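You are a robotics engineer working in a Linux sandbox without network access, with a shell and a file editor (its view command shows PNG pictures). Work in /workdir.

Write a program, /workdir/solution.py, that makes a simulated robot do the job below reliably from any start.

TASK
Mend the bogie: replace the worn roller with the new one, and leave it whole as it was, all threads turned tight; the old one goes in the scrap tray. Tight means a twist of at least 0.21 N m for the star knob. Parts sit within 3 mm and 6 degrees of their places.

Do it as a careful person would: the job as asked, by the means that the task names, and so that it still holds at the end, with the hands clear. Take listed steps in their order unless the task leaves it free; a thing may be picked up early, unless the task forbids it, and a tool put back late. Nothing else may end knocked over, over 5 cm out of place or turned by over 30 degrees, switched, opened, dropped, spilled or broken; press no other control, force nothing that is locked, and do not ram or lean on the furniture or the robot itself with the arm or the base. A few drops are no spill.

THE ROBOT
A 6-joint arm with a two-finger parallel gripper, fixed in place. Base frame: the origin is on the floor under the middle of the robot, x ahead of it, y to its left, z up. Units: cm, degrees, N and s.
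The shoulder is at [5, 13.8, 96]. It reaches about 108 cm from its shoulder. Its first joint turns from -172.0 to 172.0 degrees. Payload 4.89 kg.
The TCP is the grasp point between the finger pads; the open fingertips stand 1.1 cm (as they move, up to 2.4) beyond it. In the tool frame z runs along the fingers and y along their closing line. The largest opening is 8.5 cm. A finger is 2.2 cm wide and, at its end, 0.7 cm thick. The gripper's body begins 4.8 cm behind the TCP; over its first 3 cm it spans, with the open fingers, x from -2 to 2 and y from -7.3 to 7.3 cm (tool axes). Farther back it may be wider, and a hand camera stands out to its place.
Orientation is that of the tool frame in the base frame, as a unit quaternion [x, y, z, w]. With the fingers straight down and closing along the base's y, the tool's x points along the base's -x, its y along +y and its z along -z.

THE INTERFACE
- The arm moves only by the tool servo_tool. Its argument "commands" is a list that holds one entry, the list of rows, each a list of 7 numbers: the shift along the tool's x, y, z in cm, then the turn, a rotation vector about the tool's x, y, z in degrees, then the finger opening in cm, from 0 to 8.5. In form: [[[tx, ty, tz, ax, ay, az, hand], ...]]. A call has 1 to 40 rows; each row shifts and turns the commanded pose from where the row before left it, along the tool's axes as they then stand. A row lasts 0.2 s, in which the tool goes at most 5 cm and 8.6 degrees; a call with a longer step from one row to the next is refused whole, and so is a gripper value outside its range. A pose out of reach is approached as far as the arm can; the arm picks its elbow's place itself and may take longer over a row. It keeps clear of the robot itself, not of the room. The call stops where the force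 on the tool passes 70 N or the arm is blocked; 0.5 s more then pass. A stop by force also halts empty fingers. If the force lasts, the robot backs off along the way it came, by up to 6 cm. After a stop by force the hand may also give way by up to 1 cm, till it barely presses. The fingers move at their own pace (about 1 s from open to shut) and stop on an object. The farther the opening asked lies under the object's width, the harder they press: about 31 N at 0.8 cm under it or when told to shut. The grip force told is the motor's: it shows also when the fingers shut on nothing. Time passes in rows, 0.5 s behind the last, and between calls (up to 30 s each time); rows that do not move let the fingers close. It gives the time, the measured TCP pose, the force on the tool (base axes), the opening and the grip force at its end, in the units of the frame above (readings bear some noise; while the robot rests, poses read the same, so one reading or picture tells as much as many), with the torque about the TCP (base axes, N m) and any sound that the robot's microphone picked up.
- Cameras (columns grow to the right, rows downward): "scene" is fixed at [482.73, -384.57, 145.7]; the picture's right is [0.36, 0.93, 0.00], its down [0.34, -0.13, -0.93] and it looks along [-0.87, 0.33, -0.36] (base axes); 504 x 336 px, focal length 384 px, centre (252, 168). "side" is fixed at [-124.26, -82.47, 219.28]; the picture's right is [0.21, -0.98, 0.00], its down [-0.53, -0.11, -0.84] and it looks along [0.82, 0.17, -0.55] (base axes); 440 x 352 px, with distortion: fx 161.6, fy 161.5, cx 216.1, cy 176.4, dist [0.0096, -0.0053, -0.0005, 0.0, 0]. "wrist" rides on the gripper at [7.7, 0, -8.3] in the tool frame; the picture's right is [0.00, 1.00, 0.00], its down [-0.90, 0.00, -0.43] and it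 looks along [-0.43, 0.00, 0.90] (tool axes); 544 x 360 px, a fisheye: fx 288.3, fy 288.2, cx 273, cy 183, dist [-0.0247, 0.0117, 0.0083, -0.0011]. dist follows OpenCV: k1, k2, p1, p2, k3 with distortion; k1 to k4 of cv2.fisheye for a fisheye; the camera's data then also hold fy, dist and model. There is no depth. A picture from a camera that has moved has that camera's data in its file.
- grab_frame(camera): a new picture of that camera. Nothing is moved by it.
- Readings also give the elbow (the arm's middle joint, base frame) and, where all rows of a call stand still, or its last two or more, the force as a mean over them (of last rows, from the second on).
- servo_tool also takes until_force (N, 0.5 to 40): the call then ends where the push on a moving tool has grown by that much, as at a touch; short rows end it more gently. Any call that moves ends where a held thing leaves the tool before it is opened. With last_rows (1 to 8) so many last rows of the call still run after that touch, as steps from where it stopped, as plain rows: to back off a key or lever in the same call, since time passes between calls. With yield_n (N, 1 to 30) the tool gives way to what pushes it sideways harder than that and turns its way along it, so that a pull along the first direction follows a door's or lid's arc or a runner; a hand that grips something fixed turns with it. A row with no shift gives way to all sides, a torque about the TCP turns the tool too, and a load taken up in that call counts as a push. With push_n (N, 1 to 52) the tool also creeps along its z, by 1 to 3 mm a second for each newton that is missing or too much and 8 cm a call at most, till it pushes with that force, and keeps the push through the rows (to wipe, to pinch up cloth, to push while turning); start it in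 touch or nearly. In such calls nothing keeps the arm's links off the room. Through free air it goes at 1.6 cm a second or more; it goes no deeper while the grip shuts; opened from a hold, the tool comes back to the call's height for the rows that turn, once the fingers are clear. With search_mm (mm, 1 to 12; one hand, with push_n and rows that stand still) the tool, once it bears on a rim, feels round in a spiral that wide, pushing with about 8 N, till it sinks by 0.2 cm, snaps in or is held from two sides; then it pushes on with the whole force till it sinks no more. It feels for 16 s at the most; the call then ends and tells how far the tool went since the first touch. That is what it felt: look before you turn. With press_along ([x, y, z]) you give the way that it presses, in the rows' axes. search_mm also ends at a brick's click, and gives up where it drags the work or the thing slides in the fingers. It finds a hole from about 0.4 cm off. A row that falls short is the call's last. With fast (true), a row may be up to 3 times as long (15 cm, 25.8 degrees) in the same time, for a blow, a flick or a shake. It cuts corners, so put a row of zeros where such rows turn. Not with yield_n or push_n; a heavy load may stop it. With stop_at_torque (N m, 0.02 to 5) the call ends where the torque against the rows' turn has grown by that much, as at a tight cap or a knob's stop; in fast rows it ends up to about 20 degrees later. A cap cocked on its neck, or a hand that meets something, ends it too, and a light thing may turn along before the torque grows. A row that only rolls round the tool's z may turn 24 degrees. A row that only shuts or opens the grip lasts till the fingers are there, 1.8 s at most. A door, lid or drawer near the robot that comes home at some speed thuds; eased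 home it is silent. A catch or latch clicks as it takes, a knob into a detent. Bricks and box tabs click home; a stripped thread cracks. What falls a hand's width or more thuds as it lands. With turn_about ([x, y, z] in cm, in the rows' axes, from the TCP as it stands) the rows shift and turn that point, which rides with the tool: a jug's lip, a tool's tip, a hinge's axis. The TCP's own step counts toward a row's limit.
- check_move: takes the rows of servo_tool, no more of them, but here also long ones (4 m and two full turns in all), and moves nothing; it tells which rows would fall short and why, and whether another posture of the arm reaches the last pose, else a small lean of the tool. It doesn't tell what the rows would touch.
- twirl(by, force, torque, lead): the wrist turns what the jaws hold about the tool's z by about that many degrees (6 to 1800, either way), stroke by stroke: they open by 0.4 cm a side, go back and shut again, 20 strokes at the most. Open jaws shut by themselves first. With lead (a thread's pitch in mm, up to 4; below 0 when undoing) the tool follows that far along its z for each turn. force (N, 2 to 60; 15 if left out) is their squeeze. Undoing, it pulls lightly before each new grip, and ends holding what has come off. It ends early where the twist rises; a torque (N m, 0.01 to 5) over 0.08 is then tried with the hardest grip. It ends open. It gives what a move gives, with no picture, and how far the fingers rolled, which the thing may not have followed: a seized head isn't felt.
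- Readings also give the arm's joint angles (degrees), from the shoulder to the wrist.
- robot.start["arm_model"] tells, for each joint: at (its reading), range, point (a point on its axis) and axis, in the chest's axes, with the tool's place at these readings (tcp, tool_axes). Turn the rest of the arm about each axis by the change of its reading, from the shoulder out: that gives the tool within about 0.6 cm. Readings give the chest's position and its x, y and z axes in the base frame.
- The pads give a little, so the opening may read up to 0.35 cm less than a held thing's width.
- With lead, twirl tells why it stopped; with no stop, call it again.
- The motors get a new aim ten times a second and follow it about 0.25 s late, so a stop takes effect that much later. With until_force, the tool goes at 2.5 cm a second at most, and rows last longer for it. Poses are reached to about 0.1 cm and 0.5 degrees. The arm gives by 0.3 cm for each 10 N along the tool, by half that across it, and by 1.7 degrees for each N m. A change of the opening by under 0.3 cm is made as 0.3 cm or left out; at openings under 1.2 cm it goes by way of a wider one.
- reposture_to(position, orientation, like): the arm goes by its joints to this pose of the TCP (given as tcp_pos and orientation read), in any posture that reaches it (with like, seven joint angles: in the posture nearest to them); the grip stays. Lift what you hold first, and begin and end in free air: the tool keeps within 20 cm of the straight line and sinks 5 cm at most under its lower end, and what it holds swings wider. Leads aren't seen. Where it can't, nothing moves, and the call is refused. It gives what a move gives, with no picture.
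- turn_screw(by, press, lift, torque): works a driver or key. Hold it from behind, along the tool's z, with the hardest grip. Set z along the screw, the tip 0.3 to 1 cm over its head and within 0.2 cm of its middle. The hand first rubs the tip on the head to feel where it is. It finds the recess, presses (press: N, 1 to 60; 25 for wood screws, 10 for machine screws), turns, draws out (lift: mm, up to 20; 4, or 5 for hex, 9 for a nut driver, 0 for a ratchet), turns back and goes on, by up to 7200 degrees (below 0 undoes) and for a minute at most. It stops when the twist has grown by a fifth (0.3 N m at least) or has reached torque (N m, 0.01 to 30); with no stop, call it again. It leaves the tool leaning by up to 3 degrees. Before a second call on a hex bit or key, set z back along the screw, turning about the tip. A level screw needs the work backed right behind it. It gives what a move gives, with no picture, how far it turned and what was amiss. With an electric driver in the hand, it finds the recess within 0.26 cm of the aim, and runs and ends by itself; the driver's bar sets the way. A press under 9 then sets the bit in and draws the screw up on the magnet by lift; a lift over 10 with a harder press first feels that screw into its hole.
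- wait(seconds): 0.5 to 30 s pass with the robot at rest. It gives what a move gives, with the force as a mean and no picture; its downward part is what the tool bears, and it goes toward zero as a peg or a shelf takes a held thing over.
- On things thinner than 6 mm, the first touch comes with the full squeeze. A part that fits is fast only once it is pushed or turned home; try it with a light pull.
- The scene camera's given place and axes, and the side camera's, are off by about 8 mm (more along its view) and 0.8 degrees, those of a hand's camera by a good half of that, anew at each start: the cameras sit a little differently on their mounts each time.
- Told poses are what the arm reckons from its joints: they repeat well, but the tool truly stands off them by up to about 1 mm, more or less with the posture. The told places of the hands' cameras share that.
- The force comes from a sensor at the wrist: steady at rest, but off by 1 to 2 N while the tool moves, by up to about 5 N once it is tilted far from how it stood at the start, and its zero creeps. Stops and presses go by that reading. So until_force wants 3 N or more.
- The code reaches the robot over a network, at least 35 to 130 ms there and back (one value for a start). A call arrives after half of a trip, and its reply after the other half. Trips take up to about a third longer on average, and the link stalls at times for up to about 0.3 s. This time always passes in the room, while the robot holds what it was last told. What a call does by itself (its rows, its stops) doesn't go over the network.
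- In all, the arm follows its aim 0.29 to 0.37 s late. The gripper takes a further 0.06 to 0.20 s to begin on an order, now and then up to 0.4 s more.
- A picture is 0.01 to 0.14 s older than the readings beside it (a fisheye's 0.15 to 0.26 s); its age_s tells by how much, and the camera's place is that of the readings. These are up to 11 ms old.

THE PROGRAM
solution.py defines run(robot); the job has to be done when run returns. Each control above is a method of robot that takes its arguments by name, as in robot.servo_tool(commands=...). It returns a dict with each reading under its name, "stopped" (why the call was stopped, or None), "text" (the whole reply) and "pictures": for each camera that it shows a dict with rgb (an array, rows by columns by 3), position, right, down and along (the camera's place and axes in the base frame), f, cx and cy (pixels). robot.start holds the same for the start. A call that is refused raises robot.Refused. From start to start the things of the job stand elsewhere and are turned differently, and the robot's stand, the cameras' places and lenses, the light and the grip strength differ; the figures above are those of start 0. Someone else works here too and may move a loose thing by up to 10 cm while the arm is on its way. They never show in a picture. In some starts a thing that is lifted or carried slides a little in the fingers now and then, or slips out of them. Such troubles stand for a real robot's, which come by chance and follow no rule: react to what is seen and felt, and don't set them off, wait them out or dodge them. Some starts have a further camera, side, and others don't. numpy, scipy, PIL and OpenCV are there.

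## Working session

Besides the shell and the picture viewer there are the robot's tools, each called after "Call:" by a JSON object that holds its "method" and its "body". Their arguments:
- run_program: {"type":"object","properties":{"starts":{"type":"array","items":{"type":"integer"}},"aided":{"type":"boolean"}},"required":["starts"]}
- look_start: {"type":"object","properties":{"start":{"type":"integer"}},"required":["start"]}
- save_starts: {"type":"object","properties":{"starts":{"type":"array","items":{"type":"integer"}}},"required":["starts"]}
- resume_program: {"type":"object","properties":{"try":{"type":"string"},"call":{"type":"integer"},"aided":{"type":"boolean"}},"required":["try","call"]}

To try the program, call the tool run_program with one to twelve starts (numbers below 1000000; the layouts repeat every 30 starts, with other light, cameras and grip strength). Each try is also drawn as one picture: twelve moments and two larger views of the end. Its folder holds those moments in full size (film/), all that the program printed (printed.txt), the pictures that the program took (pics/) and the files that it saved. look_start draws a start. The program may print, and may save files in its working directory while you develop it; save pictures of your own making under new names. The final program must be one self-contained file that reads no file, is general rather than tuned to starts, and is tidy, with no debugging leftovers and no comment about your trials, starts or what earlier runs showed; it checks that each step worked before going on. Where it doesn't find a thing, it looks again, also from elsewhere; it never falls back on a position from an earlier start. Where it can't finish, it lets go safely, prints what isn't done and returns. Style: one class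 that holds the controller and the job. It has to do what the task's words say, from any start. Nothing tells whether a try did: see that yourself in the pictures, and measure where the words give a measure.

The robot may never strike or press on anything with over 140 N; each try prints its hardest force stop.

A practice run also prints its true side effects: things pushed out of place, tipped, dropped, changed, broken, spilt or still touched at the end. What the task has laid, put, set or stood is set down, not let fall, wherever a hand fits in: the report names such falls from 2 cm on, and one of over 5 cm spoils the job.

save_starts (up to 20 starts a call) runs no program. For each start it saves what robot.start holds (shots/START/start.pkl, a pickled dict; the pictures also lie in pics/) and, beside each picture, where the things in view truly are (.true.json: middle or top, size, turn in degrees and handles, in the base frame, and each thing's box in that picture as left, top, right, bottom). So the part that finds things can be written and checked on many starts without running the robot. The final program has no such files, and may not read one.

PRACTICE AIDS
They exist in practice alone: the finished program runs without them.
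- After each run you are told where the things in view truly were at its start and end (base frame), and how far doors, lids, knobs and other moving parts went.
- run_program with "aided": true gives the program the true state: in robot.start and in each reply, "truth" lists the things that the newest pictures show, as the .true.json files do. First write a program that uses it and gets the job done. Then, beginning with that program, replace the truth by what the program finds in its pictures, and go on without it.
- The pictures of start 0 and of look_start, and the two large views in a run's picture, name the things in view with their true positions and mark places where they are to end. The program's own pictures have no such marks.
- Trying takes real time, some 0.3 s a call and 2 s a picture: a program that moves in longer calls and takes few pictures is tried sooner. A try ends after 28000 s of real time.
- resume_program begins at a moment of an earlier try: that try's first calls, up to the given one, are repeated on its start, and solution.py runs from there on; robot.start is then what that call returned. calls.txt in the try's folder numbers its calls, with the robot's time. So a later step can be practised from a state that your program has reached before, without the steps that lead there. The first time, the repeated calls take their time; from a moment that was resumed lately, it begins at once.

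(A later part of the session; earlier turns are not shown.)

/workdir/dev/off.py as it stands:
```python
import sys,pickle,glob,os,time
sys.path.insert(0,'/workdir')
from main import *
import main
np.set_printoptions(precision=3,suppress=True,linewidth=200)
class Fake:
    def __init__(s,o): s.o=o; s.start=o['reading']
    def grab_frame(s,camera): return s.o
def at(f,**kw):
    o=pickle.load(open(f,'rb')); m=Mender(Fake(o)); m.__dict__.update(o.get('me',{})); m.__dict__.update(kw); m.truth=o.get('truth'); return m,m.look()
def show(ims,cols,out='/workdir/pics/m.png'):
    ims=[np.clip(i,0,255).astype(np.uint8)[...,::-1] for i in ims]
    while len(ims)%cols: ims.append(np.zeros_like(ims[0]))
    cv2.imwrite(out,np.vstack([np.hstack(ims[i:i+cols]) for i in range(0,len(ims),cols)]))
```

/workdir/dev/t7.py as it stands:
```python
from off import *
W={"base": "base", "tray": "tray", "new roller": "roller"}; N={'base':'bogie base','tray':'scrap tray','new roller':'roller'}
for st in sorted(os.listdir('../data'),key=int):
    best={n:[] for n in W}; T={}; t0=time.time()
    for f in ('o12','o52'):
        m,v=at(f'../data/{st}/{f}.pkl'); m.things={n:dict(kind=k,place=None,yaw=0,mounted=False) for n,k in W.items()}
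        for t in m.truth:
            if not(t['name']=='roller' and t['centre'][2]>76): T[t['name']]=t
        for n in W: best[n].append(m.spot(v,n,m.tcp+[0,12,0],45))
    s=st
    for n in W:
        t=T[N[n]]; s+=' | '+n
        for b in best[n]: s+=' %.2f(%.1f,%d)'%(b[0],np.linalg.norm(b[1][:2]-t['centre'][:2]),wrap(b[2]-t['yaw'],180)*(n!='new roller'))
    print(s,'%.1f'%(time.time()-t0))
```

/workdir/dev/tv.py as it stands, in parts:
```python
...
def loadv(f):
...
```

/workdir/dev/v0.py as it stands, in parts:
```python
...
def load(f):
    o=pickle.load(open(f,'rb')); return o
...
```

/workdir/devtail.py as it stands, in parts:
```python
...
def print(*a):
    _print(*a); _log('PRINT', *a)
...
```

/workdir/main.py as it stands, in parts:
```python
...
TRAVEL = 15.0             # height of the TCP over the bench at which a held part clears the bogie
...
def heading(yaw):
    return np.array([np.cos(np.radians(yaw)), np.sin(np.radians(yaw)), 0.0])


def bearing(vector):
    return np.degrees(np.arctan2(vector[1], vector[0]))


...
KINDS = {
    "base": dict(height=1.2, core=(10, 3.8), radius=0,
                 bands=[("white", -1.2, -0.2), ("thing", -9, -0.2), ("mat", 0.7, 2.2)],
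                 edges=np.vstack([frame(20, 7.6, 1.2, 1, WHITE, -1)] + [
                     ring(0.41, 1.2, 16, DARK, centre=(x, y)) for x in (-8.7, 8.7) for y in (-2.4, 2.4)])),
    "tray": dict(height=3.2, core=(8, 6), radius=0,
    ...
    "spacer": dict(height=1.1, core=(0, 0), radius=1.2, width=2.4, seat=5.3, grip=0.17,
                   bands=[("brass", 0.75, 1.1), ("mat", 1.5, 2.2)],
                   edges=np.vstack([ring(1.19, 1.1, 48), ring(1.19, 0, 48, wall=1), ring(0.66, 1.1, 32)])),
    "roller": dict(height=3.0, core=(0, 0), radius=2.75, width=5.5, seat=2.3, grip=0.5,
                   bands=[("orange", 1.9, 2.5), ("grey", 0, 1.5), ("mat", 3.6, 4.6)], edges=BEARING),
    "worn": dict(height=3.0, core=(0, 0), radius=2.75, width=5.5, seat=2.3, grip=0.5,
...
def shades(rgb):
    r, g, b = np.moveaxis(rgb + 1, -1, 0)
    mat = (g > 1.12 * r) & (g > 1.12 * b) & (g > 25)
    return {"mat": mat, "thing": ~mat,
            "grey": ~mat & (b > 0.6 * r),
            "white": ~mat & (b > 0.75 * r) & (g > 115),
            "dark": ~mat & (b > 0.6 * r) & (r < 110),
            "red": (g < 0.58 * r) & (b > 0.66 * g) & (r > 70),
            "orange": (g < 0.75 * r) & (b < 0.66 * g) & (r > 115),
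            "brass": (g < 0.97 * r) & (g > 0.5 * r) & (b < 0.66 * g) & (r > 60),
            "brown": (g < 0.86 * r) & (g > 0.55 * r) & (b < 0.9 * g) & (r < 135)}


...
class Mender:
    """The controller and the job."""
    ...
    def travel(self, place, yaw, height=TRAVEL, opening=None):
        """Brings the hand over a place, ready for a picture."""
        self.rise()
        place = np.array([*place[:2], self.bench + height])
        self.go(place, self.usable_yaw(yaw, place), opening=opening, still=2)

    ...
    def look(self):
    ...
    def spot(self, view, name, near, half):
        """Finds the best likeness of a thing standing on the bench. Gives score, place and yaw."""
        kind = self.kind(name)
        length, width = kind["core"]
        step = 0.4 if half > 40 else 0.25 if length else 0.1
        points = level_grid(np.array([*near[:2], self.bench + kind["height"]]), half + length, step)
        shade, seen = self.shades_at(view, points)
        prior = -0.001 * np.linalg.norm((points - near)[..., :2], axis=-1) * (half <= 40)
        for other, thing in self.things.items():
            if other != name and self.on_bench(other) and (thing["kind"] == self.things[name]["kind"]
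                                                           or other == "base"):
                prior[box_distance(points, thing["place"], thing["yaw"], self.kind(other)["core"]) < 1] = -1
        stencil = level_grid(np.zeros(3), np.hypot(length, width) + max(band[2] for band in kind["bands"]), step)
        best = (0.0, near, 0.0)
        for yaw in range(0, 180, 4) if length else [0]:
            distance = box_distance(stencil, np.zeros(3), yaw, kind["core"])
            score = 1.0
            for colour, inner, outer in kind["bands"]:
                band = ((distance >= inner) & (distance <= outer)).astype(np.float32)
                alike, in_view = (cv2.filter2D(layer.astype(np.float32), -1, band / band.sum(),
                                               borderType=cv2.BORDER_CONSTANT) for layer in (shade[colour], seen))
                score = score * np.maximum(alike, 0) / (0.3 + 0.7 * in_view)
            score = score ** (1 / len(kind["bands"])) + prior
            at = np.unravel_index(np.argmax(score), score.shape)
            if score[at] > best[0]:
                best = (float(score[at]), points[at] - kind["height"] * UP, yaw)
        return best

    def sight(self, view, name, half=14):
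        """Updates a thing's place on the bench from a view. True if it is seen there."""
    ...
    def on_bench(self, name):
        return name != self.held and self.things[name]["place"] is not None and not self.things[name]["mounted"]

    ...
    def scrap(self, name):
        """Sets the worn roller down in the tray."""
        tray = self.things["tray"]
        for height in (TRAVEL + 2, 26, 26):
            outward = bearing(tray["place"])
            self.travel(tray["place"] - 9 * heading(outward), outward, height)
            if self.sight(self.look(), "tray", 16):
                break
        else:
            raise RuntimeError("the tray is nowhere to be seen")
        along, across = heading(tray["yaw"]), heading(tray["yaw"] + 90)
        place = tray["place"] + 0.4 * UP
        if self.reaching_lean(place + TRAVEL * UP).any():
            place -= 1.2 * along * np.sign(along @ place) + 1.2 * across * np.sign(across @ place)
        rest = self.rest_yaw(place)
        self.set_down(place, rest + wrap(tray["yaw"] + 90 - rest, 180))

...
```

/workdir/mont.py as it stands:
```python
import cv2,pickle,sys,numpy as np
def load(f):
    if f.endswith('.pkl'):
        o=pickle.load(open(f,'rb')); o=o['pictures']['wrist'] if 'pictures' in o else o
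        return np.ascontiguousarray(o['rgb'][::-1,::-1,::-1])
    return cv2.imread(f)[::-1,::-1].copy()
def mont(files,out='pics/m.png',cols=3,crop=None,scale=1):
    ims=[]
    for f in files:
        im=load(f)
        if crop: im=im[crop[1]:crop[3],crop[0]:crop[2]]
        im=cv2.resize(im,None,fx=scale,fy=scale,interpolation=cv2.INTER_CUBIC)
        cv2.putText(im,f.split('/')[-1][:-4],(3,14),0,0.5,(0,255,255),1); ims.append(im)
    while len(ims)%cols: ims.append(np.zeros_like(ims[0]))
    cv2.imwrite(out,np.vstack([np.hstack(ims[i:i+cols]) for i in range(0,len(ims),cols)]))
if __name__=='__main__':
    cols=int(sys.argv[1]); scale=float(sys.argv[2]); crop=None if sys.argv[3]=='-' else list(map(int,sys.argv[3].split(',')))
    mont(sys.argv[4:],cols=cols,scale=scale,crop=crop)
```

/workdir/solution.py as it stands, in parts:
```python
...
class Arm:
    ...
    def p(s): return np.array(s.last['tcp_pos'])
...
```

```bash
cd /workdir; python3 - <<'E'
s=open('main.py').read()
s=s.replace('("thing", -9, -0.2), ("mat", 0.7, 2.2)]','("thing", -9, -0.2), ("mat", 0.7, 2), ("mat", 2, 4)]')
s=s.replace('bands=[("orange", 1.9, 2.5), ("grey", 0, 1.5), ("mat", 3.6, 4.6)]','bands=[("orange", 1.9, 2.5), ("grey", 0, 1.5), ("mat", 4, 5)]')
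s=s.replace('range(0, 180, 4) if length','range(0, 180, 10 if half > 40 else 4) if length')
open('main.py','w').write(s)
E
cd dev; sed -i "s/t=T\[N\[n\]\];/t=T.get(N[n],dict(centre=[0,0],yaw=0));/" t7.py; python3 t7.py; cd ..; python3 mont.py 3 1 - data/1/o12.pkl data/2/o12.pkl data/2/o52.pkl
```

```text
0 | base 0.85(0.6,-2) 0.83(1.0,-2) | tray 0.78(3.0,-3) 0.91(1.0,-3) | new roller 0.92(0.8,0) 0.70(1.9,0) 2.7
1 | base 0.82(0.6,-1) 0.78(0.3,-1) | tray 0.73(2.8,-3) 0.87(0.8,-3) | new roller 0.59(1.3,0) 0.61(1.0,0) 2.6
2 | base 0.88(0.2,-2) 0.83(0.7,-2) | tray 0.66(107.6,-70) 0.80(100.8,0) | new roller 0.93(0.3,0) 0.89(0.6,0) 2.7
3 | base 0.83(0.5,-4) 0.80(0.2,-4) | tray 0.77(1.6,-3) 0.92(0.6,-3) | new roller 0.85(0.5,0) 0.89(1.0,0) 2.8
5 | base 0.95(0.3,-3) 0.91(0.4,-3) | tray 0.89(0.9,-3) 0.93(0.3,-3) | new roller 0.99(0.3,0) 0.43(11.5,0) 3.0
6 | base 0.82(0.3,3) 0.73(0.3,3) | tray 0.85(2.4,-3) 0.92(0.5,-3) | new roller 0.89(0.3,0) 0.92(0.4,0) 3.2
7 | base 0.79(1.0,-1) 0.93(0.5,-1) | tray 0.79(1.6,-3) 0.91(0.8,-3) | new roller 0.97(0.3,0) 0.90(0.5,0) 2.9
8 | base 0.80(1.0,-1) 0.88(0.6,-1) | tray 0.82(2.9,-3) 0.82(1.4,-3) | new roller 0.88(1.2,0) 0.97(1.1,0) 2.9
9 | base 0.81(0.5,5) 0.85(0.6,-5) | tray 0.76(2.2,-3) 0.80(0.6,-3) | new roller 0.92(0.3,0) 0.51(27.7,0) 3.2
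10 | base 0.79(0.7,-2) 0.93(0.4,-2) | tray 0.50(84.5,57) 0.87(0.6,-3) | new roller 0.95(0.5,0) 0.88(0.4,0) 2.9
11 | base 0.77(1.1,-3) 0.93(0.2,-3) | tray 0.60(86.5,-23) 0.96(0.8,-3) | new roller 0.94(0.6,0) 0.90(0.2,0) 3.2
12 | base 0.89(0.7,-1) 0.93(0.6,-1) | tray 0.75(2.6,-3) 0.92(0.5,-3) | new roller 0.98(0.5,0) 0.84(0.9,0) 3.5
13 | base 0.80(1.7,1) 0.82(1.3,1) | tray 0.82(0.8,-3) 0.89(1.8,-3) | new roller 0.96(1.1,0) 0.55(24.7,0) 3.1
14 | base 0.89(0.4,-6) 0.92(0.7,4) | tray 0.60(87.0,-23) 0.90(0.6,-3) | new roller 0.86(0.3,0) 0.91(0.7,0) 2.9
15 | base 0.81(0.6,0) 0.83(0.7,0) | tray 0.67(107.8,-70) 0.82(100.2,0) | new roller 1.00(0.4,0) 0.87(0.3,0) 3.1
16 | base 0.87(1.2,2) 0.80(0.5,2) | tray 0.58(6.5,87) 0.97(1.0,-3) | new roller 0.92(0.7,0) 1.00(0.6,0) 3.0
17 | base 0.80(0.4,-4) 0.86(0.1,-4) | tray 0.84(1.0,-3) 0.88(0.1,-3) | new roller 0.94(0.2,0) 0.49(18.4,0) 2.7
18 | base 0.96(0.2,2) 0.95(1.1,2) | tray 0.89(3.2,-3) 0.95(0.6,-3) | new roller 0.95(0.7,0) 0.80(2.0,0) 2.8
19 | base 0.89(0.4,3) 0.95(0.3,3) | tray 0.56(84.8,57) 0.83(0.5,-3) | new roller 0.92(0.4,0) 0.79(0.8,0) 3.0
20 | base 0.86(1.0,-1) 0.96(0.8,-1) | tray 0.55(81.2,-73) 0.84(0.6,-3) | new roller 0.54(1.2,0) 0.57(1.7,0) 2.7
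21 | base 0.87(0.2,2) 0.88(0.3,2) | tray 0.53(85.0,57) 0.96(0.5,-3) | new roller 1.00(0.6,0) 0.93(0.6,0) 2.6
22 | base 0.70(27.9,-51) 0.83(0.6,-1) | tray 0.55(82.2,-73) 0.87(1.1,-3) | new roller 0.90(0.5,0) 0.94(0.4,0) 2.4
23 | base 0.92(1.2,3) 0.91(0.5,3) | tray 0.84(0.7,-5) 0.89(0.5,5) | new roller 0.93(0.8,0) 0.71(0.5,0) 2.4
24 | base 0.84(1.2,-2) 0.83(1.1,-2) | tray 0.84(1.6,-3) 0.92(1.4,-3) | new roller 0.95(1.2,0) 0.87(1.2,0) 2.6
25 | base 0.74(0.8,-7) 0.88(0.1,3) | tray 0.56(83.7,-73) 0.90(0.7,-3) | new roller 0.89(0.6,0) 0.93(0.6,0) 2.8
26 | base 0.95(0.6,1) 0.91(0.7,1) | tray 0.68(83.5,0) 0.73(83.6,0) | new roller 0.86(0.5,0) 0.88(1.0,0) 3.0
27 | base 0.76(50.8,44) 0.81(0.7,4) | tray 0.58(87.3,-23) 0.93(0.7,-3) | new roller 0.97(0.6,0) 0.93(0.3,0) 2.7
28 | base 0.89(0.9,-4) 0.87(0.5,-4) | tray 0.78(3.2,-3) 0.90(0.8,-3) | new roller 0.93(0.6,0) 0.71(0.5,0) 2.6
29 | base 0.82(0.5,4) 0.85(1.2,4) | tray 0.73(2.2,-3) 0.89(0.2,-3) | new roller 0.89(0.1,0) 0.98(0.7,0) 2.5
34 | base 0.94(0.1,-1) 0.95(0.5,-1) | tray 0.87(2.6,-3) 0.91(0.4,-3) | new roller 0.99(0.4,0) 0.92(0.4,0) 2.7
53 | base 0.94(0.1,3) 0.92(0.1,3) | tray 0.86(0.3,-5) 0.91(0.1,5) | new roller 0.94(0.3,0) 0.63(0.9,0) 2.7
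57 | base 0.75(50.6,44) 0.82(0.6,4) | tray 0.57(86.8,-23) 0.92(0.4,-3) | new roller 0.65(0.6,0) 0.64(1.1,0) 2.7
```

View /workdir/pics/m.png

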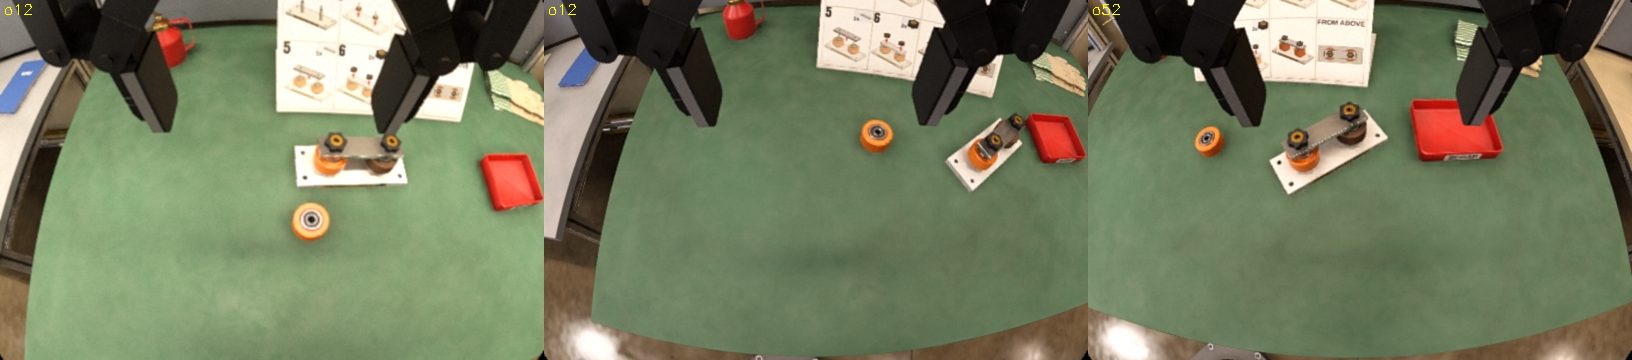

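```bash
cd /workdir; python3 - <<'E'
s=open('main.py').read()
s=s.replace('("thing", -9, -0.2), ("mat", 0.7, 2), ("mat", 2, 4)]','("thing", -9, -0.2), ("tinted", -9, -1.5), ("mat", 0.7, 2), ("mat", 2, 4)]')
s=s.replace('"orange": (g < 0.75 * r) & (b < 0.66 * g) & (r > 115),','"orange": (g < 0.86 * r) & (b < 0.82 * g) & (g > 0.4 * r) & (r > 115),')
s=s.replace('''            "white": ~mat''','''            "tinted": ndimage.maximum_filter(~mat & ((b < 0.6 * r) | (g < 80)), 5),
            "white": ~mat''')
open('main.py','w').write(s)
E
cd dev; python3 t7.py | cut -d'|' -f1,2,4 | paste - -
```

```text
0 | base 0.85(0.6,-2) 0.84(1.0,-2) | new roller 0.99(0.8,0) 0.91(1.4,0) 3.0	1 | base 0.84(0.6,-1) 0.80(0.3,-1) | new roller 0.82(0.9,0) 0.80(0.7,0) 3.1
2 | base 0.89(0.5,-2) 0.82(0.3,-2) | new roller 0.93(0.3,0) 0.89(0.6,0) 3.1	3 | base 0.84(0.5,-4) 0.82(0.6,-4) | new roller 1.00(0.1,0) 0.94(1.0,0) 3.3
5 | base 0.89(0.3,-3) 0.88(0.4,-3) | new roller 1.00(0.3,0) 0.54(83.9,0) 3.2	6 | base 0.82(0.3,3) 0.74(0.3,3) | new roller 0.94(0.3,0) 0.97(0.4,0) 3.4
7 | base 0.80(0.8,-1) 0.89(0.4,-1) | new roller 0.97(0.3,0) 0.90(0.5,0) 3.8	8 | base 0.81(1.3,-1) 0.87(0.9,-1) | new roller 0.88(1.2,0) 0.98(1.0,0) 4.1
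9 | base 0.83(0.6,-5) 0.86(0.6,-5) | new roller 0.92(0.3,0) 0.52(27.7,0) 3.3	10 | base 0.78(0.7,-2) 0.89(0.1,-2) | new roller 0.95(0.5,0) 0.89(0.4,0) 3.2
11 | base 0.77(1.1,-3) 0.88(0.2,-3) | new roller 0.95(0.8,0) 0.94(0.5,0) 3.4	12 | base 0.89(0.7,-1) 0.90(0.6,-1) | new roller 0.98(0.5,0) 0.86(0.9,0) 3.4
13 | base 0.79(2.1,1) 0.80(1.3,1) | new roller 0.98(1.1,0) 0.56(24.5,0) 3.2	14 | base 0.86(0.4,-6) 0.88(0.7,4) | new roller 0.86(0.3,0) 0.91(0.7,0) 3.5
15 | base 0.80(0.6,0) 0.82(0.7,0) | new roller 1.00(0.4,0) 0.92(0.3,0) 3.1	16 | base 0.88(0.4,2) 0.81(0.5,2) | new roller 0.92(0.7,0) 1.00(0.6,0) 3.2
17 | base 0.81(0.4,-4) 0.86(0.1,-4) | new roller 0.94(0.2,0) 0.54(17.7,0) 3.1	18 | base 0.90(0.6,2) 0.90(0.6,2) | new roller 0.95(0.7,0) 0.81(2.0,0) 3.4
19 | base 0.88(0.4,3) 0.88(0.3,3) | new roller 0.92(0.4,0) 0.81(0.8,0) 3.1	20 | base 0.86(1.0,-1) 0.91(0.6,-1) | new roller 0.92(0.9,0) 0.91(1.1,0) 3.1
21 | base 0.87(0.8,2) 0.88(0.3,2) | new roller 1.00(0.6,0) 0.96(0.6,0) 3.3	22 | base 0.67(1.3,-1) 0.84(0.6,-1) | new roller 0.93(0.5,0) 1.00(0.4,0) 3.6
23 | base 0.87(1.2,3) 0.89(0.5,3) | new roller 0.93(0.8,0) 0.71(0.5,0) 3.3	24 | base 0.84(1.4,-2) 0.83(1.1,-2) | new roller 0.98(1.2,0) 0.91(1.0,0) 3.3
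25 | base 0.76(0.7,3) 0.86(0.1,3) | new roller 0.94(0.3,0) 0.97(0.6,0) 3.5	26 | base 0.90(0.6,1) 0.89(0.7,1) | new roller 0.86(0.5,0) 0.88(1.0,0) 3.2
27 | base 0.75(1.7,4) 0.76(0.7,4) | new roller 1.00(0.6,0) 0.94(0.3,0) 3.3	28 | base 0.88(0.5,-4) 0.87(0.5,-4) | new roller 0.94(0.6,0) 0.79(0.5,0) 3.5
29 | base 0.82(0.5,4) 0.84(0.6,4) | new roller 0.89(0.1,0) 0.98(0.7,0) 3.7	34 | base 0.90(0.4,-1) 0.89(0.5,-1) | new roller 0.99(0.4,0) 0.92(0.4,0) 4.0
53 | base 0.84(0.1,3) 0.89(0.6,3) | new roller 0.94(0.3,0) 0.63(0.3,0) 3.8	57 | base 0.75(1.5,-6) 0.73(0.9,-6) | new roller 0.99(0.6,0) 0.94(0.5,0) 4.1
```

```bash
cd /workdir/dev; cat > t8.py <<'E'
from off import *
import tv
M=pickle.load(open('cal.pkl','rb'))
def at4(f,g):
    o=pickle.load(open(f,'rb')); p=tv.loadv(f)
    o['reading']=dict(tcp_pos=p['tcp'],orientation=p['rot'].as_quat(),finger_gap=g)
    m=Mender(Fake(o)); m.mount=M['4'][2]; m.truth=o['truth']; return m,m.look()
for f,g in (('6/h6',5),('6/h2',5),('7/q1',5.2),('7/q6',4),('7/r3',7.5),('7/r2',7.5),('7/r1',7.5),('7/r0',5.5)):
    a,b=f.split('/'); m,v=at4(f'../runs/00{a}_start4/{b}.pkl',g)
    m.things={k:dict(kind=k,place=m.tcp*[1,1,0]+[0,0,74],yaw=0,mounted=False) for k in KINDS if k!='base'}
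    m.things['base']=dict(kind='base',place=np.array([33.6,44.1,74]),yaw=-29,mounted=False)
    print(f,[(t['name'],t['centre'][:2]) for t in m.truth if 'centre' in t and t['centre'][2]<76.5])
    for k in KINDS:
        t0=time.time(); s,p,y=m.spot(v,k,m.tcp,14)
        if s>.55: print('    ',k,'%.2f'%s,p[:2],y,m.sight(v,k),m.things[k]['place'][:2],'%.1f'%(time.time()-t0))
E
python3 t8.py; cd ..; cat main.py devtail.py > solution.py; python3 -c "import ast;ast.parse(open('solution.py').read())"
```

```text
6/h6 [('roller', [19.5, 60.5]), ('star knob', [38.6, 55.1]), ('star knob', [44.7, 51.7]), ('scrap tray', [60.0, 57.2])]
     base 0.73 [33.709 44.309] 152 True [33.485 44.165] 4.7
     tray 0.63 [56.709 59.059] 88 False [38.459 55.059] 2.4
     knob 0.98 [44.559 51.859] 0 True [44.549 51.802] 0.2
     spacer 0.81 [38.459 55.359] 0 True [38.803 55.283] 0.2
6/h2 [('roller', [19.5, 60.5]), ('star knob', [44.7, 51.7]), ('scrap tray', [60.0, 57.2])]
     base 0.68 [33.403 44.432] 152 False [33.6 44.1] 3.7
     tray 0.68 [58.653 56.932] 4 False [44.653 51.682] 1.7
     knob 0.97 [44.453 51.782] 0 True [44.479 51.746] 0.1
     spacer 0.81 [44.553 51.882] 0 True [44.823 51.74 ] 0.1
7/q1 [('roller', [19.5, 60.5]), ('bridge plate', [17.0, 45.0]), ('star knob', [38.6, 55.1]), ('star knob', [44.7, 51.7])]
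     base 0.62 [20.88  44.741] 28 False [33.6 44.1] 3.5
     plate 0.95 [17.13  45.241] 28 True [16.9   45.158] 1.3
7/q6 [('bronze spacer', [29.1, 58.0]), ('roller', [19.5, 60.5]), ('bridge plate', [17.0, 45.0]), ('star knob', [38.6, 55.1]), ('star knob', [44.7, 51.7]), ('scrap tray', [60.0, 57.2])]
     base 0.63 [33.588 44.181] 152 False [33.6 44.1] 3.1
     knob 0.94 [38.688 55.231] 0 True [38.738 55.183] 0.2
     plate 0.94 [17.088 44.681] 28 True [17.206 44.486] 1.4
     spacer 1.00 [29.088 58.131] 0 True [29.098 58.014] 0.1
     roller 0.88 [19.688 60.431] 0 True [19.549 60.551] 0.1
7/r3 [('bronze spacer', [37.7, 41.9]), ('bronze spacer', [29.1, 58.0]), ('roller', [19.5, 60.5]), ('bridge plate', [17.0, 45.0]), ('star knob', [38.6, 55.1]), ('star knob', [44.7, 51.7]), ('worn roller', [60.1, 57.3]), ('scrap tray', [60.0, 57.2])]
     base 0.75 [33.436 44.316] 152 True [33.704 44.241] 3.4
     plate 0.89 [17.186 44.566] 28 True [17.382 44.465] 1.7
     spacer 0.95 [28.936 58.116] 0 True [29.091 58.106] 0.2
     roller 0.97 [19.436 60.616] 0 True [19.504 60.638] 0.2
7/r2 [('bronze spacer', [37.7, 41.9]), ('bronze spacer', [29.1, 58.0]), ('roller', [19.5, 60.5]), ('bridge plate', [17.0, 45.0]), ('star knob', [38.6, 55.1]), ('star knob', [44.7, 51.7]), ('worn roller', [60.1, 57.3]), ('scrap tray', [60.0, 57.2])]
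     base 0.79 [33.882 43.965] 152 True [33.632 44.137] 4.8
     tray 0.57 [57.632 56.965] 4 False [37.632 41.715] 2.7
     knob 0.95 [44.632 51.815] 0 True [44.673 51.81 ] 0.2
     spacer 0.76 [44.932 52.015] 0 True [45.238 51.763] 0.2
7/r1 [('bronze spacer', [37.7, 41.9]), ('roller', [19.5, 60.5]), ('bridge plate', [17.0, 45.0]), ('star knob', [38.6, 55.1]), ('star knob', [44.7, 51.7]), ('worn roller', [60.1, 57.3]), ('scrap tray', [60.0, 57.2]), ('work gloves', [80.0, 84.9])]
     tray 0.81 [60.231 57.63 ] 4 True [60.231 57.63 ] 2.2
     worn 0.93 [60.081 57.33 ] 0 True [60.2  57.47] 0.2
7/r0 [('bronze spacer', [37.7, 41.9]), ('roller', [19.5, 60.5]), ('bridge plate', [17.0, 45.0]), ('star knob', [38.6, 55.1]), ('star knob', [44.7, 51.7]), ('scrap tray', [60.0, 57.2]), ('work gloves', [80.0, 84.9])]
     tray 0.57 [60.396 57.706] 4 False [60.146 57.206] 2.0
     worn 0.68 [71.046 58.906] 0 False [60.146 57.206] 0.1
```

```bash
cd /workdir; python3 - <<'E'
s=open('main.py').read()
s=s.replace('bands=[("brass", 0.75, 1.1), ("mat", 1.5, 2.2)]','bands=[("brass", 0.7, 0.95), ("brass", 0.95, 1.15), ("mat", 1.4, 1.9)]')
s=s.replace('step = 0.4 if half > 40 else 0.25 if length else 0.1','step = 0.4 if half > 40 or width > 3 else 0.25 if length else 0.1')
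s=s.replace('10 if half > 40 else 4) if length','10 if half > 40 else 5) if length')
s=s.replace('''            if other != name and self.on_bench(other) and (thing["kind"] == self.things[name]["kind"]
                                                           or other == "base"):''','''            if other not in (name, "tray") and self.on_bench(other) and (other == "base" or not length):''')
s=s.replace('''        for height in (TRAVEL + 2, 26, 26):
            outward = bearing(tray["place"])
            self.travel(tray["place"] - 9 * heading(outward), outward, height)
''','''        outward = bearing(tray["place"])
        for turn in (0, 60, -60):
            self.travel(tray["place"] - 4 * heading(outward), outward + turn, 27)
''')
open('main.py','w').write(s)
E
cat main.py devtail.py > solution.py
```

```text
(no output)
```

Call:
{"method": "run_program", "body": {"starts": [30,33,34,42], "aided": true}}

```text
start 30: the program ran to its end; ended at 781 s after 426 calls; force stops 0; side effects: none; picture: runs/012_start30/film.png
truly, at the start (base frame, cm): bogie base middle [36.3, 66.5, 78.1], turned 22.0 degrees; bronze spacer middle [32.0, 64.8, 75.7], turned 22.0 degrees; roller middle [32.0, 64.8, 77.8], turned 22.0 degrees; bronze spacer middle [40.6, 68.2, 75.7], turned 22.0 degrees; bronze spacer middle [40.6, 68.2, 79.8], turned 22.0 degrees; roller middle [14.7, 64.9, 75.5], turned 76.0 degrees; bridge plate middle [36.3, 66.5, 80.9], turned 22.0 degrees; worn roller middle [40.6, 68.2, 77.8], turned 22.0 degrees; scrap top [65.0, 72.2, 74.4], turned 3.0 degrees
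truly, at the end (base frame, cm): bogie base middle [35.7, 66.7, 78.1], turned 23.0 degrees; roller middle [31.5, 64.9, 77.8], turned 23.0 degrees; roller middle [39.9, 68.5, 77.8], turned -171.0 degrees; bridge plate middle [35.8, 66.7, 80.9], turned 23.0 degrees; star knob middle [41.3, 53.6, 74.8], turned 130.0 degrees; star knob middle [39.9, 68.5, 82.1], turned -64.0 degrees; worn roller middle [64.2, 71.0, 75.9], turned -92.0 degrees; scrap top [65.0, 72.2, 74.4], turned 3.0 degrees; scrap tray middle [65.0, 72.2, 75.6], turned 3.0 degrees
plate: the fingers did not close on it
second knob tightened to 0.32 N m
first knob: the first knob is nowhere to be seen
first knob: the first knob is nowhere to be seen
first knob: the first knob is nowhere to be seen
first knob: the first knob is nowhere to be seen
first knob: the first knob is nowhere to be seen
Stopped: the first knob can't be handled. Not done: screw on the first knob.
sim 781.5 real 1684

start 33: the program ran to its end; ended at 538 s after 266 calls; force stops 0; side effects: none; picture: runs/012_start33/film.png
truly, at the start (base frame, cm): bogie base middle [41.6, 64.3, 78.1], turned 14.0 degrees; roller middle [37.2, 63.2, 77.8], turned 14.0 degrees; roller middle [20.4, 50.9, 75.5], turned 9.0 degrees; bridge plate middle [41.6, 64.3, 80.9], turned 14.0 degrees; star knob middle [37.2, 63.2, 82.1], turned 14.0 degrees; star knob middle [46.1, 65.4, 82.1], turned 14.0 degrees; worn roller middle [46.1, 65.4, 77.8], turned 14.0 degrees; scrap top [65.0, 57.2, 74.4], turned 3.0 degrees; leaflet middle [28.1, 86.5, 87.3], turned -13.0 degrees
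truly, at the end (base frame, cm): bogie base middle [41.5, 64.3, 78.1], turned 14.0 degrees; roller middle [37.1, 63.2, 77.8], turned 14.0 degrees; roller middle [46.0, 65.3, 77.8], turned 104.0 degrees; bridge plate middle [41.6, 64.3, 80.9], turned 14.0 degrees; star knob middle [37.1, 63.2, 82.1], turned -56.0 degrees; star knob middle [46.0, 65.3, 82.1], turned -60.0 degrees; scrap top [65.0, 57.2, 74.4], turned 3.0 degrees; leaflet middle [28.1, 86.5, 87.3], turned -13.0 degrees; scrap tray middle [65.0, 57.2, 75.6], turned 3.0 degrees
second knob tightened to 0.31 N m
first knob tightened to 0.33 N m
The bogie is mended.
sim 538.4 real 1303

start 34: the program ran to its end; ended at 552 s after 263 calls; force stops 0; side effects: none; picture: runs/012_start34/film.png
truly, at the start (base frame, cm): bogie base middle [33.6, 44.1, 78.1], turned -29.0 degrees; roller middle [29.6, 46.3, 77.8], turned -29.0 degrees; roller middle [19.5, 60.5, 75.5], turned -134.0 degrees; bridge plate middle [33.6, 44.1, 80.9], turned -29.0 degrees; star knob middle [29.6, 46.3, 82.1], turned -29.0 degrees; star knob middle [37.6, 41.8, 82.1], turned -29.0 degrees; worn roller middle [37.6, 41.8, 77.8], turned -29.0 degrees; scrap top [60.0, 57.2, 74.4], turned 3.0 degrees
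truly, at the end (base frame, cm): bogie base middle [33.6, 44.1, 78.1], turned -29.0 degrees; roller middle [29.6, 46.3, 77.8], turned -29.0 degrees; roller middle [37.6, 41.9, 77.8], turned -79.0 degrees; bridge plate middle [33.7, 44.1, 80.9], turned -29.0 degrees; star knob middle [29.6, 46.4, 82.1], turned -90.0 degrees; star knob middle [37.6, 41.9, 82.1], turned -82.0 degrees; worn roller middle [60.0, 57.3, 75.9], turned -85.0 degrees; scrap top [60.0, 57.2, 74.4], turned 3.0 degrees; scrap tray middle [60.0, 57.2, 75.6], turned 3.0 degrees; leaflet middle [26.5, 86.4, 87.3], turned 8.0 degrees
second knob tightened to 0.33 N m
first knob tightened to 0.40 N m
The bogie is mended.
sim 552.0 real 1312

start 42: the program ran to its end; ended at 701 s after 366 calls; force stops 0; side effects: none; picture: runs/012_start42/film.png
truly, at the start (base frame, cm): bogie base middle [30.7, 53.9, 78.1], turned -29.0 degrees; roller middle [26.6, 56.2, 77.8], turned -29.0 degrees; roller middle [9.2, 51.3, 75.5], turned -78.0 degrees; bridge plate middle [30.7, 53.9, 80.9], turned -29.0 degrees; star knob middle [26.6, 56.2, 82.1], turned -29.0 degrees; star knob middle [34.7, 51.7, 82.1], turned -29.0 degrees; worn roller middle [34.7, 51.7, 77.8], turned -29.0 degrees; scrap top [65.0, 57.2, 74.4], turned 3.0 degrees
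truly, at the end (base frame, cm): bogie base middle [31.0, 53.9, 78.1], turned -29.0 degrees; bronze spacer middle [26.9, 56.1, 79.8], turned -28.0 degrees; roller middle [26.9, 56.1, 77.8], turned -28.0 degrees; bronze spacer middle [35.0, 51.6, 79.8], turned -2.0 degrees; roller middle [35.0, 51.6, 77.8], turned -18.0 degrees; bridge plate middle [31.0, 53.8, 80.9], turned -29.0 degrees; star knob middle [23.8, 42.0, 74.8], turned 72.0 degrees; star knob middle [42.9, 64.9, 74.8], turned 70.0 degrees; worn roller middle [65.4, 57.5, 75.9], turned -90.0 degrees; scrap top [65.0, 57.2, 74.4], turned 3.0 degrees; leaflet middle [29.1, 85.1, 87.3], turned -3.0 degrees; scrap tray middle [65.0, 57.2, 75.6], turned 3.0 degrees
second knob: the second knob is nowhere to be seen
second knob: the second knob is nowhere to be seen
second knob: the second knob is nowhere to be seen
second knob: the second knob is nowhere to be seen
second knob: the second knob is nowhere to be seen
Stopped: the second knob can't be handled. Not done: screw on the second knob; screw on the first knob.
sim 700.6 real 1434
```

```bash
cd /workdir; cat > lg.sh <<'E'
#!/bin/bash
# lg.sh dir from to
awk -v a=$2 -v b=$3 '/^[0-9]+ /{n=$1} n>=a&&n<=b' runs/$1/log.txt | cut -c1-${4:-230}
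E
chmod +x lg.sh; grep -n "PRINT" runs/012_start42/log.txt | head -2; grep -E "spot .*knob|PIC.*locate" runs/012_start42/log.txt | head -12;  grep -E "spot .*knob|PIC.*locate" runs/012_start30/log.txt | head -22; ./lg.sh 012_start33 1 62
```

```text
360:PRINT second knob: the second knob is nowhere to be seen
437:PRINT second knob: the second knob is nowhere to be seen
140 PIC v022 look<locate<pick_up
155 PIC v025 look<locate<pick_up
176 PIC v028 look<locate<pick_up
193 PIC v031 look<locate<pick_up
      spot second knob 0.23 [42.662, 65.086, 74.127] 0
195 PIC v032 look<locate<pick_up
      spot second knob 0.44 [24.362, 42.886, 74.127] 0
197 PIC v033 look<locate<pick_up
      spot second knob 0.98 [42.962, 64.786, 74.127] 0
199 PIC v034 look<locate<pick_up
      spot second knob 0.27 [48.972, 79.891, 74.127] 0
201 PIC v035 look<locate<pick_up
142 PIC v022 look<locate<pick_up
158 PIC v025 look<locate<pick_up
181 PIC v028 look<locate<pick_up
189 PIC v029 look<locate<pick_up
191 PIC v030 look<locate<pick_up
206 PIC v033 look<locate<pick_up
      spot second knob 0.99 [24.235, 76.6, 74.067] 0
245 PIC v036 look<locate<pick_up
      spot first knob 0.34 [41.18, 53.411, 74.067] 0
247 PIC v037 look<locate<pick_up
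      spot first knob 0.39 [41.28, 74.311, 74.067] 0
249 PIC v038 look<locate<pick_up
      spot first knob 0.74 [41.28, 53.811, 74.067] 0
251 PIC v039 look<locate<pick_up
      spot first knob 0.55 [43.331, 76.689, 74.067] 0
253 PIC v040 look<locate<pick_up
      spot first knob 0.81 [41.231, 53.489, 74.067] 0
255 PIC v041 look<locate<pick_up
      spot first knob 0.55 [43.218, 76.636, 74.067] 0
257 PIC v042 look<locate<pick_up
      spot first knob 1.00 [41.218, 53.636, 74.067] 0
259 PIC v043 look<locate<pick_up
1 t 0.9 go<survey  p [7.16, 52.75, 107.99] tilt [0.0, 0.1] j6 74.1 F [0.8, -0.1, -0.4] Tz -0.01 gap 8.52 gf 0.1  
2 t 2.8 go<travel<survey  p [0.03, 54.05, 109.95] tilt [0.1, -0.2] j6 -8.0 F [0.4, -0.2, 0.5] Tz -0.01 gap 8.52 gf 0.1  
3 PIC v001 look<survey
      truth 
      spot base 0.84 [41.6, 64.0, 74.0] 10
      spot tray 0.58 [-10.4, 92.0, 74.0] 110
      spot new roller 0.99 [20.8, 50.4, 74.0] 0
4 t 7.2 go<travel<survey  p [23.67, 48.37, 110.03] tilt [-0.2, 0.0] j6 -9.0 F [0.3, -0.3, 0.1] Tz -0.01 gap 8.52 gf 0.0  
5 PIC v002 look<survey
      truth roller [20.4, 50.9, 75.5] y9 t0
      spot base 0.81 [41.732, 63.72, 74.0] 10
      spot tray 0.76 [64.932, 56.52, 74.0] 0
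      spot new roller 1.00 [20.532, 50.12, 74.0] 0
6 t 11.1 go<travel<survey  p [42.59, 33.38, 109.96] tilt [0.3, 0.1] j6 -11.4 F [-0.5, -0.1, -0.2] Tz 0.0 gap 8.52 gf 0.1  
7 PIC v003 look<survey
      truth 
      spot base 0.72 [41.609, 63.434, 74.0] 10
      spot tray 0.87 [64.409, 56.234, 74.0] 0
      spot new roller 0.98 [20.409, 49.834, 74.0] 0
8 t 15.1 go<travel<over_free_place<touch_bench  p [41.14, 48.07, 89.01] tilt [-0.4, 0.1] j6 2.7 F [0.2, 0.2, 0.1] Tz 0.01 gap 8.52 gf 0.0  
9 PIC v004 look<over_free_place<touch_bench
      truth 
10 t 17.2 go<touch_bench  p [43.58, 50.05, 80.34] tilt [0.2, -0.2] j6 2.7 F [0.5, -0.3, 0.4] Tz 0.02 gap 2.44 gf 0.0  
11 t 20.9 feel<touch_bench {'until_force': 5} p [43.62, 50.07, 76.41] tilt [0.1, 0.0] j6 2.7 F [-0.1, 0.5, 0.9] Tz 0.01 gap 2.44 gf 0.0 stopped in row 16: the force on the tool changed by as much as was asked; the commanded pose n
12 t 21.8 go<touch_bench  p [43.6, 50.07, 76.89] tilt [0.3, -0.0] j6 2.7 F [-0.3, -0.3, -0.2] Tz 0.0 gap 2.44 gf 0.0  
13 t 23.8 feel<touch_bench {'until_force': 4} p [43.63, 50.05, 76.41] tilt [0.2, 0.1] j6 2.7 F [0.4, 0.3, 0.6] Tz 0.01 gap 2.44 gf 0.0 stopped in row 7: the force on the tool changed by as much as was asked; the commanded pose now
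14 t 25.1 go<rise<travel<calibrate  p [43.62, 50.07, 89.1] tilt [-0.1, -0.0] j6 2.6 F [0.1, -0.4, -0.3] Tz -0.02 gap 2.44 gf 0.1  
15 t 28.4 go<travel<calibrate  p [36.62, 63.61, 98.01] tilt [0.2, 0.0] j6 137.8 F [0.9, -0.6, -0.8] Tz -0.01 gap 8.52 gf 0.2  
16 PIC v005 look<calibrate
      truth bogie base [41.6, 64.3, 78.1] y14 t0; roller [37.2, 63.2, 77.8] y14 t0; bridge plate [41.6, 64.3, 80.9] y14 t0; star knob [37.2, 63.2, 82.1] y14 t0
      spot base 0.90 [41.2, 64.8, 74.077] 15
      fit sight at [41.192, 64.744, 74.077] moved [-0.022, -0.052, 0.0] turn [0.0, 0.0, -0.85] share 0.78
17 t 31.1 go<travel<calibrate  p [41.71, 59.68, 92.06] tilt [-0.2, -0.4] j6 42.2 F [0.8, -0.5, -0.2] Tz 0.01 gap 8.52 gf 0.1  
18 PIC v006 look<calibrate
      truth bogie base [41.6, 64.3, 78.1] y14 t0; roller [37.2, 63.2, 77.8] y14 t0; bridge plate [41.6, 64.3, 80.9] y14 t0; star knob [37.2, 63.2, 82.1] y14 t0
19 t 33.0 go<travel<calibrate  p [36.24, 64.24, 92.14] tilt [0.2, 0.0] j6 -42.0 F [1.0, -0.2, 0.3] Tz 0.0 gap 8.52 gf 0.0  
20 PIC v007 look<calibrate
      truth bogie base [41.6, 64.3, 78.1] y14 t0; roller [37.2, 63.2, 77.8] y14 t0; bridge plate [41.6, 64.3, 80.9] y14 t0; star knob [37.2, 63.2, 82.1] y14 t0
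21 t 35.0 go<travel<calibrate  p [41.73, 59.71, 98.03] tilt [-0.1, 0.5] j6 -138.2 F [0.8, 0.1, -0.3] Tz -0.01 gap 8.52 gf 0.0  
22 PIC v008 look<calibrate
      truth bogie base [41.6, 64.3, 78.1] y14 t0; roller [37.2, 63.2, 77.8] y14 t0; bridge plate [41.6, 64.3, 80.9] y14 t0; star knob [37.2, 63.2, 82.1] y14 t0
      fit calibrate at [41.606, 64.311, 74.077] moved [0.295, -0.521, 0.0] turn [0.0, 0.0, -0.21] share 0.99
      fit calibrate at [41.605, 64.313, 74.077] moved [-0.0, 0.002, 0.0] turn [0.0, 0.0, 0.03] share 1.00
      mount [0.167, 0.497, -0.119, 0.001, 0.006, 0.003] bench 74.077 {'kind': 'base', 'place': array([41.60503945, 64.31328098, 74.07736842]), 'yaw': np.float64(13.97191989644787), 'mounted': False}
23 t 40.2 go<travel<hover<unscrew  p [37.12, 63.19, 89.1] tilt [-0.2, -0.4] j6 164.9 F [0.0, -1.2, -0.4] Tz 0.0 gap 5.04 gf 0.0  
24 t 41.5 go<hover<unscrew  p [37.13, 63.2, 88.07] tilt [0.0, 0.2] j6 165.3 F [0.9, 0.0, 0.6] Tz 0.02 gap 5.04 gf 0.0  
25 PIC v009 look<hover<unscrew
      truth bogie base [41.6, 64.3, 78.1] y14 t0; roller [37.2, 63.2, 77.8] y14 t0; bridge plate [41.6, 64.3, 80.9] y14 t0; star knob [37.2, 63.2, 82.1] y14 t0
      fit track_base at [41.607, 64.313, 74.077] moved [0.002, -0.001, 0.0] turn [0.0, 0.0, -0.01] share 1.00
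26 t 42.5 go<reach_for<unscrew  p [37.13, 63.2, 88.07] tilt [0.0, 0.2] j6 164.8 F [0.5, -0.1, 0.9] Tz 0.03 gap 5.04 gf 0.0  
27 t 43.3 go<settle<reach_for<unscrew  p [37.13, 63.23, 85.68] tilt [-0.2, -0.4] j6 165.4 F [0.5, -0.6, 0.9] Tz 0.01 gap 5.04 gf 0.0  
28 t 45.0 feel<reach_for<unscrew {'until_force': 5} p [37.15, 63.25, 84.0] tilt [-0.2, -0.4] j6 165.4 F [0.8, 0.2, 0.0] Tz 0.0 gap 5.04 gf 0.2  
29 t 49.3 twist<unscrew  p [37.17, 63.23, 84.11] tilt [0.0, 0.0] j6 -164.9 F [1.3, -0.8, 0.3] Tz -0.02 gap 3.24 gf 32.3  
30 t 53.2 go<unscrew  p [37.17, 63.22, 84.1] tilt [0.2, -0.4] j6 165.1 F [0.4, 0.7, 0.1] Tz 0.0 gap 4.32 gf 0.2  
31 t 57.5 twist<unscrew  p [37.13, 63.19, 84.24] tilt [0.3, -0.0] j6 -164.7 F [0.8, -0.7, -0.4] Tz -0.02 gap 3.24 gf 40.4  
32 t 61.3 go<unscrew  p [37.2, 63.24, 84.25] tilt [-0.3, -0.0] j6 164.8 F [0.7, -0.3, 0.1] Tz -0.01 gap 4.32 gf 0.0  
33 t 65.4 twist<unscrew  p [37.19, 63.23, 84.39] tilt [-0.1, 0.1] j6 -165.1 F [0.5, 0.3, -0.5] Tz -0.02 gap 3.24 gf 33.3  
34 t 69.3 go<unscrew  p [37.19, 63.22, 84.41] tilt [0.1, -0.3] j6 165.1 F [0.4, 0.4, -0.3] Tz 0.01 gap 4.32 gf 0.1  
35 t 73.4 twist<unscrew  p [37.15, 63.22, 84.52] tilt [0.0, -0.1] j6 -164.9 F [0.2, -0.5, 0.1] Tz -0.03 gap 3.24 gf 40.2  
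36 t 77.5 go<unscrew  p [37.14, 63.22, 84.5] tilt [-0.3, 0.1] j6 164.7 F [1.0, 0.2, 0.2] Tz -0.01 gap 4.32 gf 0.1  
37 t 82.6 twist<unscrew  p [37.16, 63.21, 84.65] tilt [-0.0, 0.1] j6 -164.9 F [0.9, -0.3, 0.1] Tz -0.01 gap 3.24 gf 32.9  
38 t 83.9 feel<threaded<unscrew {'until_force': 5} p [37.16, 63.21, 84.65] tilt [-0.0, 0.1] j6 -164.9 F [0.2, -0.6, 0.6] Tz 0.0 gap 3.24 gf 32.7 stopped in row 3: the force on the tool changed by as much as was asked; the commande
39 t 88.8 go<unscrew  p [37.15, 63.23, 84.44] tilt [-0.1, -0.3] j6 164.5 F [0.9, -0.2, -0.3] Tz 0.02 gap 4.32 gf 0.1  
40 t 92.9 twist<unscrew  p [37.16, 63.23, 84.56] tilt [0.0, -0.1] j6 -165.2 F [0.3, -0.2, 0.8] Tz 0.0 gap 3.24 gf 32.8  
41 t 94.3 feel<threaded<unscrew {'until_force': 5} p [37.16, 63.23, 84.56] tilt [0.0, 0.0] j6 -165.2 F [0.6, -0.8, -0.4] Tz 0.01 gap 3.24 gf 33.1 stopped in row 4: the force on the tool changed by as much as was asked; the command
42 t 98.4 go<unscrew  p [37.13, 63.24, 84.7] tilt [-0.2, -0.4] j6 165.0 F [0.7, 0.1, -0.4] Tz 0.0 gap 4.32 gf 0.1  
43 t 102.5 twist<unscrew  p [37.17, 63.24, 84.87] tilt [0.1, 0.0] j6 -165.3 F [0.6, 0.2, -0.8] Tz 0.0 gap 3.24 gf 40.3  
44 t 104.2 feel<threaded<unscrew {'until_force': 5} p [37.18, 63.24, 85.29] tilt [0.1, 0.0] j6 -165.2 F [0.6, -0.5, -1.0] Tz -0.01 gap 3.24 gf 39.9  
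45 t 105.2 go<rise<unscrew  p [37.2, 63.31, 89.22] tilt [0.1, -0.2] j6 -165.2 F [0.8, -0.2, 0.5] Tz 0.02 gap 3.24 gf 39.9  
46 t 107.1 go<travel<over_free_place<park  p [48.53, 49.8, 88.98] tilt [-0.2, 0.0] j6 -135.1 F [0.5, 0.2, -0.5] Tz 0.0 gap 3.24 gf 40.1  
47 PIC v010 look<over_free_place<park
      truth star knob [48.5, 49.8, 87.0] y119 t0
48 t 108.1 go<set_down<park  p [45.57, 50.35, 88.95] tilt [0.2, -0.1] j6 -132.8 F [0.9, -0.9, -0.6] Tz 0.01 gap 3.24 gf 40.8  
49 t 109.3 go<set_down<park  p [45.59, 50.31, 81.7] tilt [-0.1, 0.0] j6 -133.0 F [0.6, 0.2, -0.4] Tz 0.0 gap 3.24 gf 40.9  
50 t 111.6 feel<set_down<park {'until_force': 5} p [45.6, 50.33, 78.0] tilt [-0.5, 0.0] j6 -133.1 F [0.8, -0.4, -0.5] Tz 0.02 gap 3.24 gf 40.3  
51 t 114.2 feel<set_down<park {'until_force': 4} p [45.63, 50.35, 76.74] tilt [-0.5, 0.0] j6 -133.1 F [1.0, 0.7, 0.6] Tz 0.03 gap 3.24 gf 40.1 stopped in row 10: the force on the tool changed by as much as was asked; the commanded
52 t 115.5 grip<release<set_down<park  p [45.62, 50.35, 76.74] tilt [-0.5, 0.0] j6 -133.1 F [0.7, 0.6, 0.2] Tz 0.03 gap 4.92 gf 0.1  
53 t 116.8 go<rise<set_down<park  p [45.57, 50.31, 89.11] tilt [0.2, 0.1] j6 -132.9 F [0.7, -0.5, -1.1] Tz 0.0 gap 4.92 gf 0.0  
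54 t 120.7 go<travel<hover<unscrew  p [46.05, 65.5, 89.05] tilt [-0.1, -0.1] j6 165.1 F [1.2, -0.3, -0.2] Tz 0.0 gap 4.92 gf 0.1  
55 t 122.0 go<hover<unscrew  p [46.08, 65.37, 88.14] tilt [-0.1, -0.1] j6 164.9 F [0.3, -0.2, 0.4] Tz 0.0 gap 4.92 gf 0.0  
56 PIC v011 look<hover<unscrew
      truth bogie base [41.6, 64.3, 78.1] y14 t0; bridge plate [41.6, 64.3, 80.9] y14 t0; star knob [46.1, 65.4, 82.1] y14 t0; worn roller [46.1, 65.4, 77.8] y14 t0
      fit track_base at [41.586, 64.289, 74.077] moved [-0.026, -0.018, 0.0] turn [0.0, 0.0, 0.04] share 1.00
57 t 123.0 go<reach_for<unscrew  p [46.08, 65.37, 88.14] tilt [-0.1, -0.1] j6 164.9 F [0.8, -0.5, 0.3] Tz 0.0 gap 4.92 gf 0.1  
58 t 123.8 go<settle<reach_for<unscrew  p [45.97, 65.43, 85.6] tilt [0.4, -0.0] j6 165.1 F [-0.2, 0.3, 0.6] Tz 0.01 gap 4.92 gf 0.0  
59 t 124.7 go<settle<reach_for<unscrew  p [46.08, 65.37, 85.73] tilt [0.1, 0.3] j6 164.9 F [0.3, 0.1, 0.1] Tz 0.02 gap 4.92 gf 0.0  
60 t 126.4 feel<reach_for<unscrew {'until_force': 5} p [46.09, 65.39, 84.05] tilt [-0.0, 0.3] j6 164.9 F [0.6, -0.1, 0.2] Tz 0.02 gap 4.92 gf 0.1  
61 t 130.7 twist<unscrew  p [46.08, 65.38, 84.16] tilt [-0.3, 0.2] j6 -165.0 F [-0.2, -0.4, -0.1] Tz -0.03 gap 3.19 gf 40.2  
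62 t 134.6 go<unscrew  p [46.06, 65.39, 84.16] tilt [0.1, -0.1] j6 165.0 F [0.8, -0.3, -0.6] Tz 0.0 gap 4.28 gf 0.1  
```

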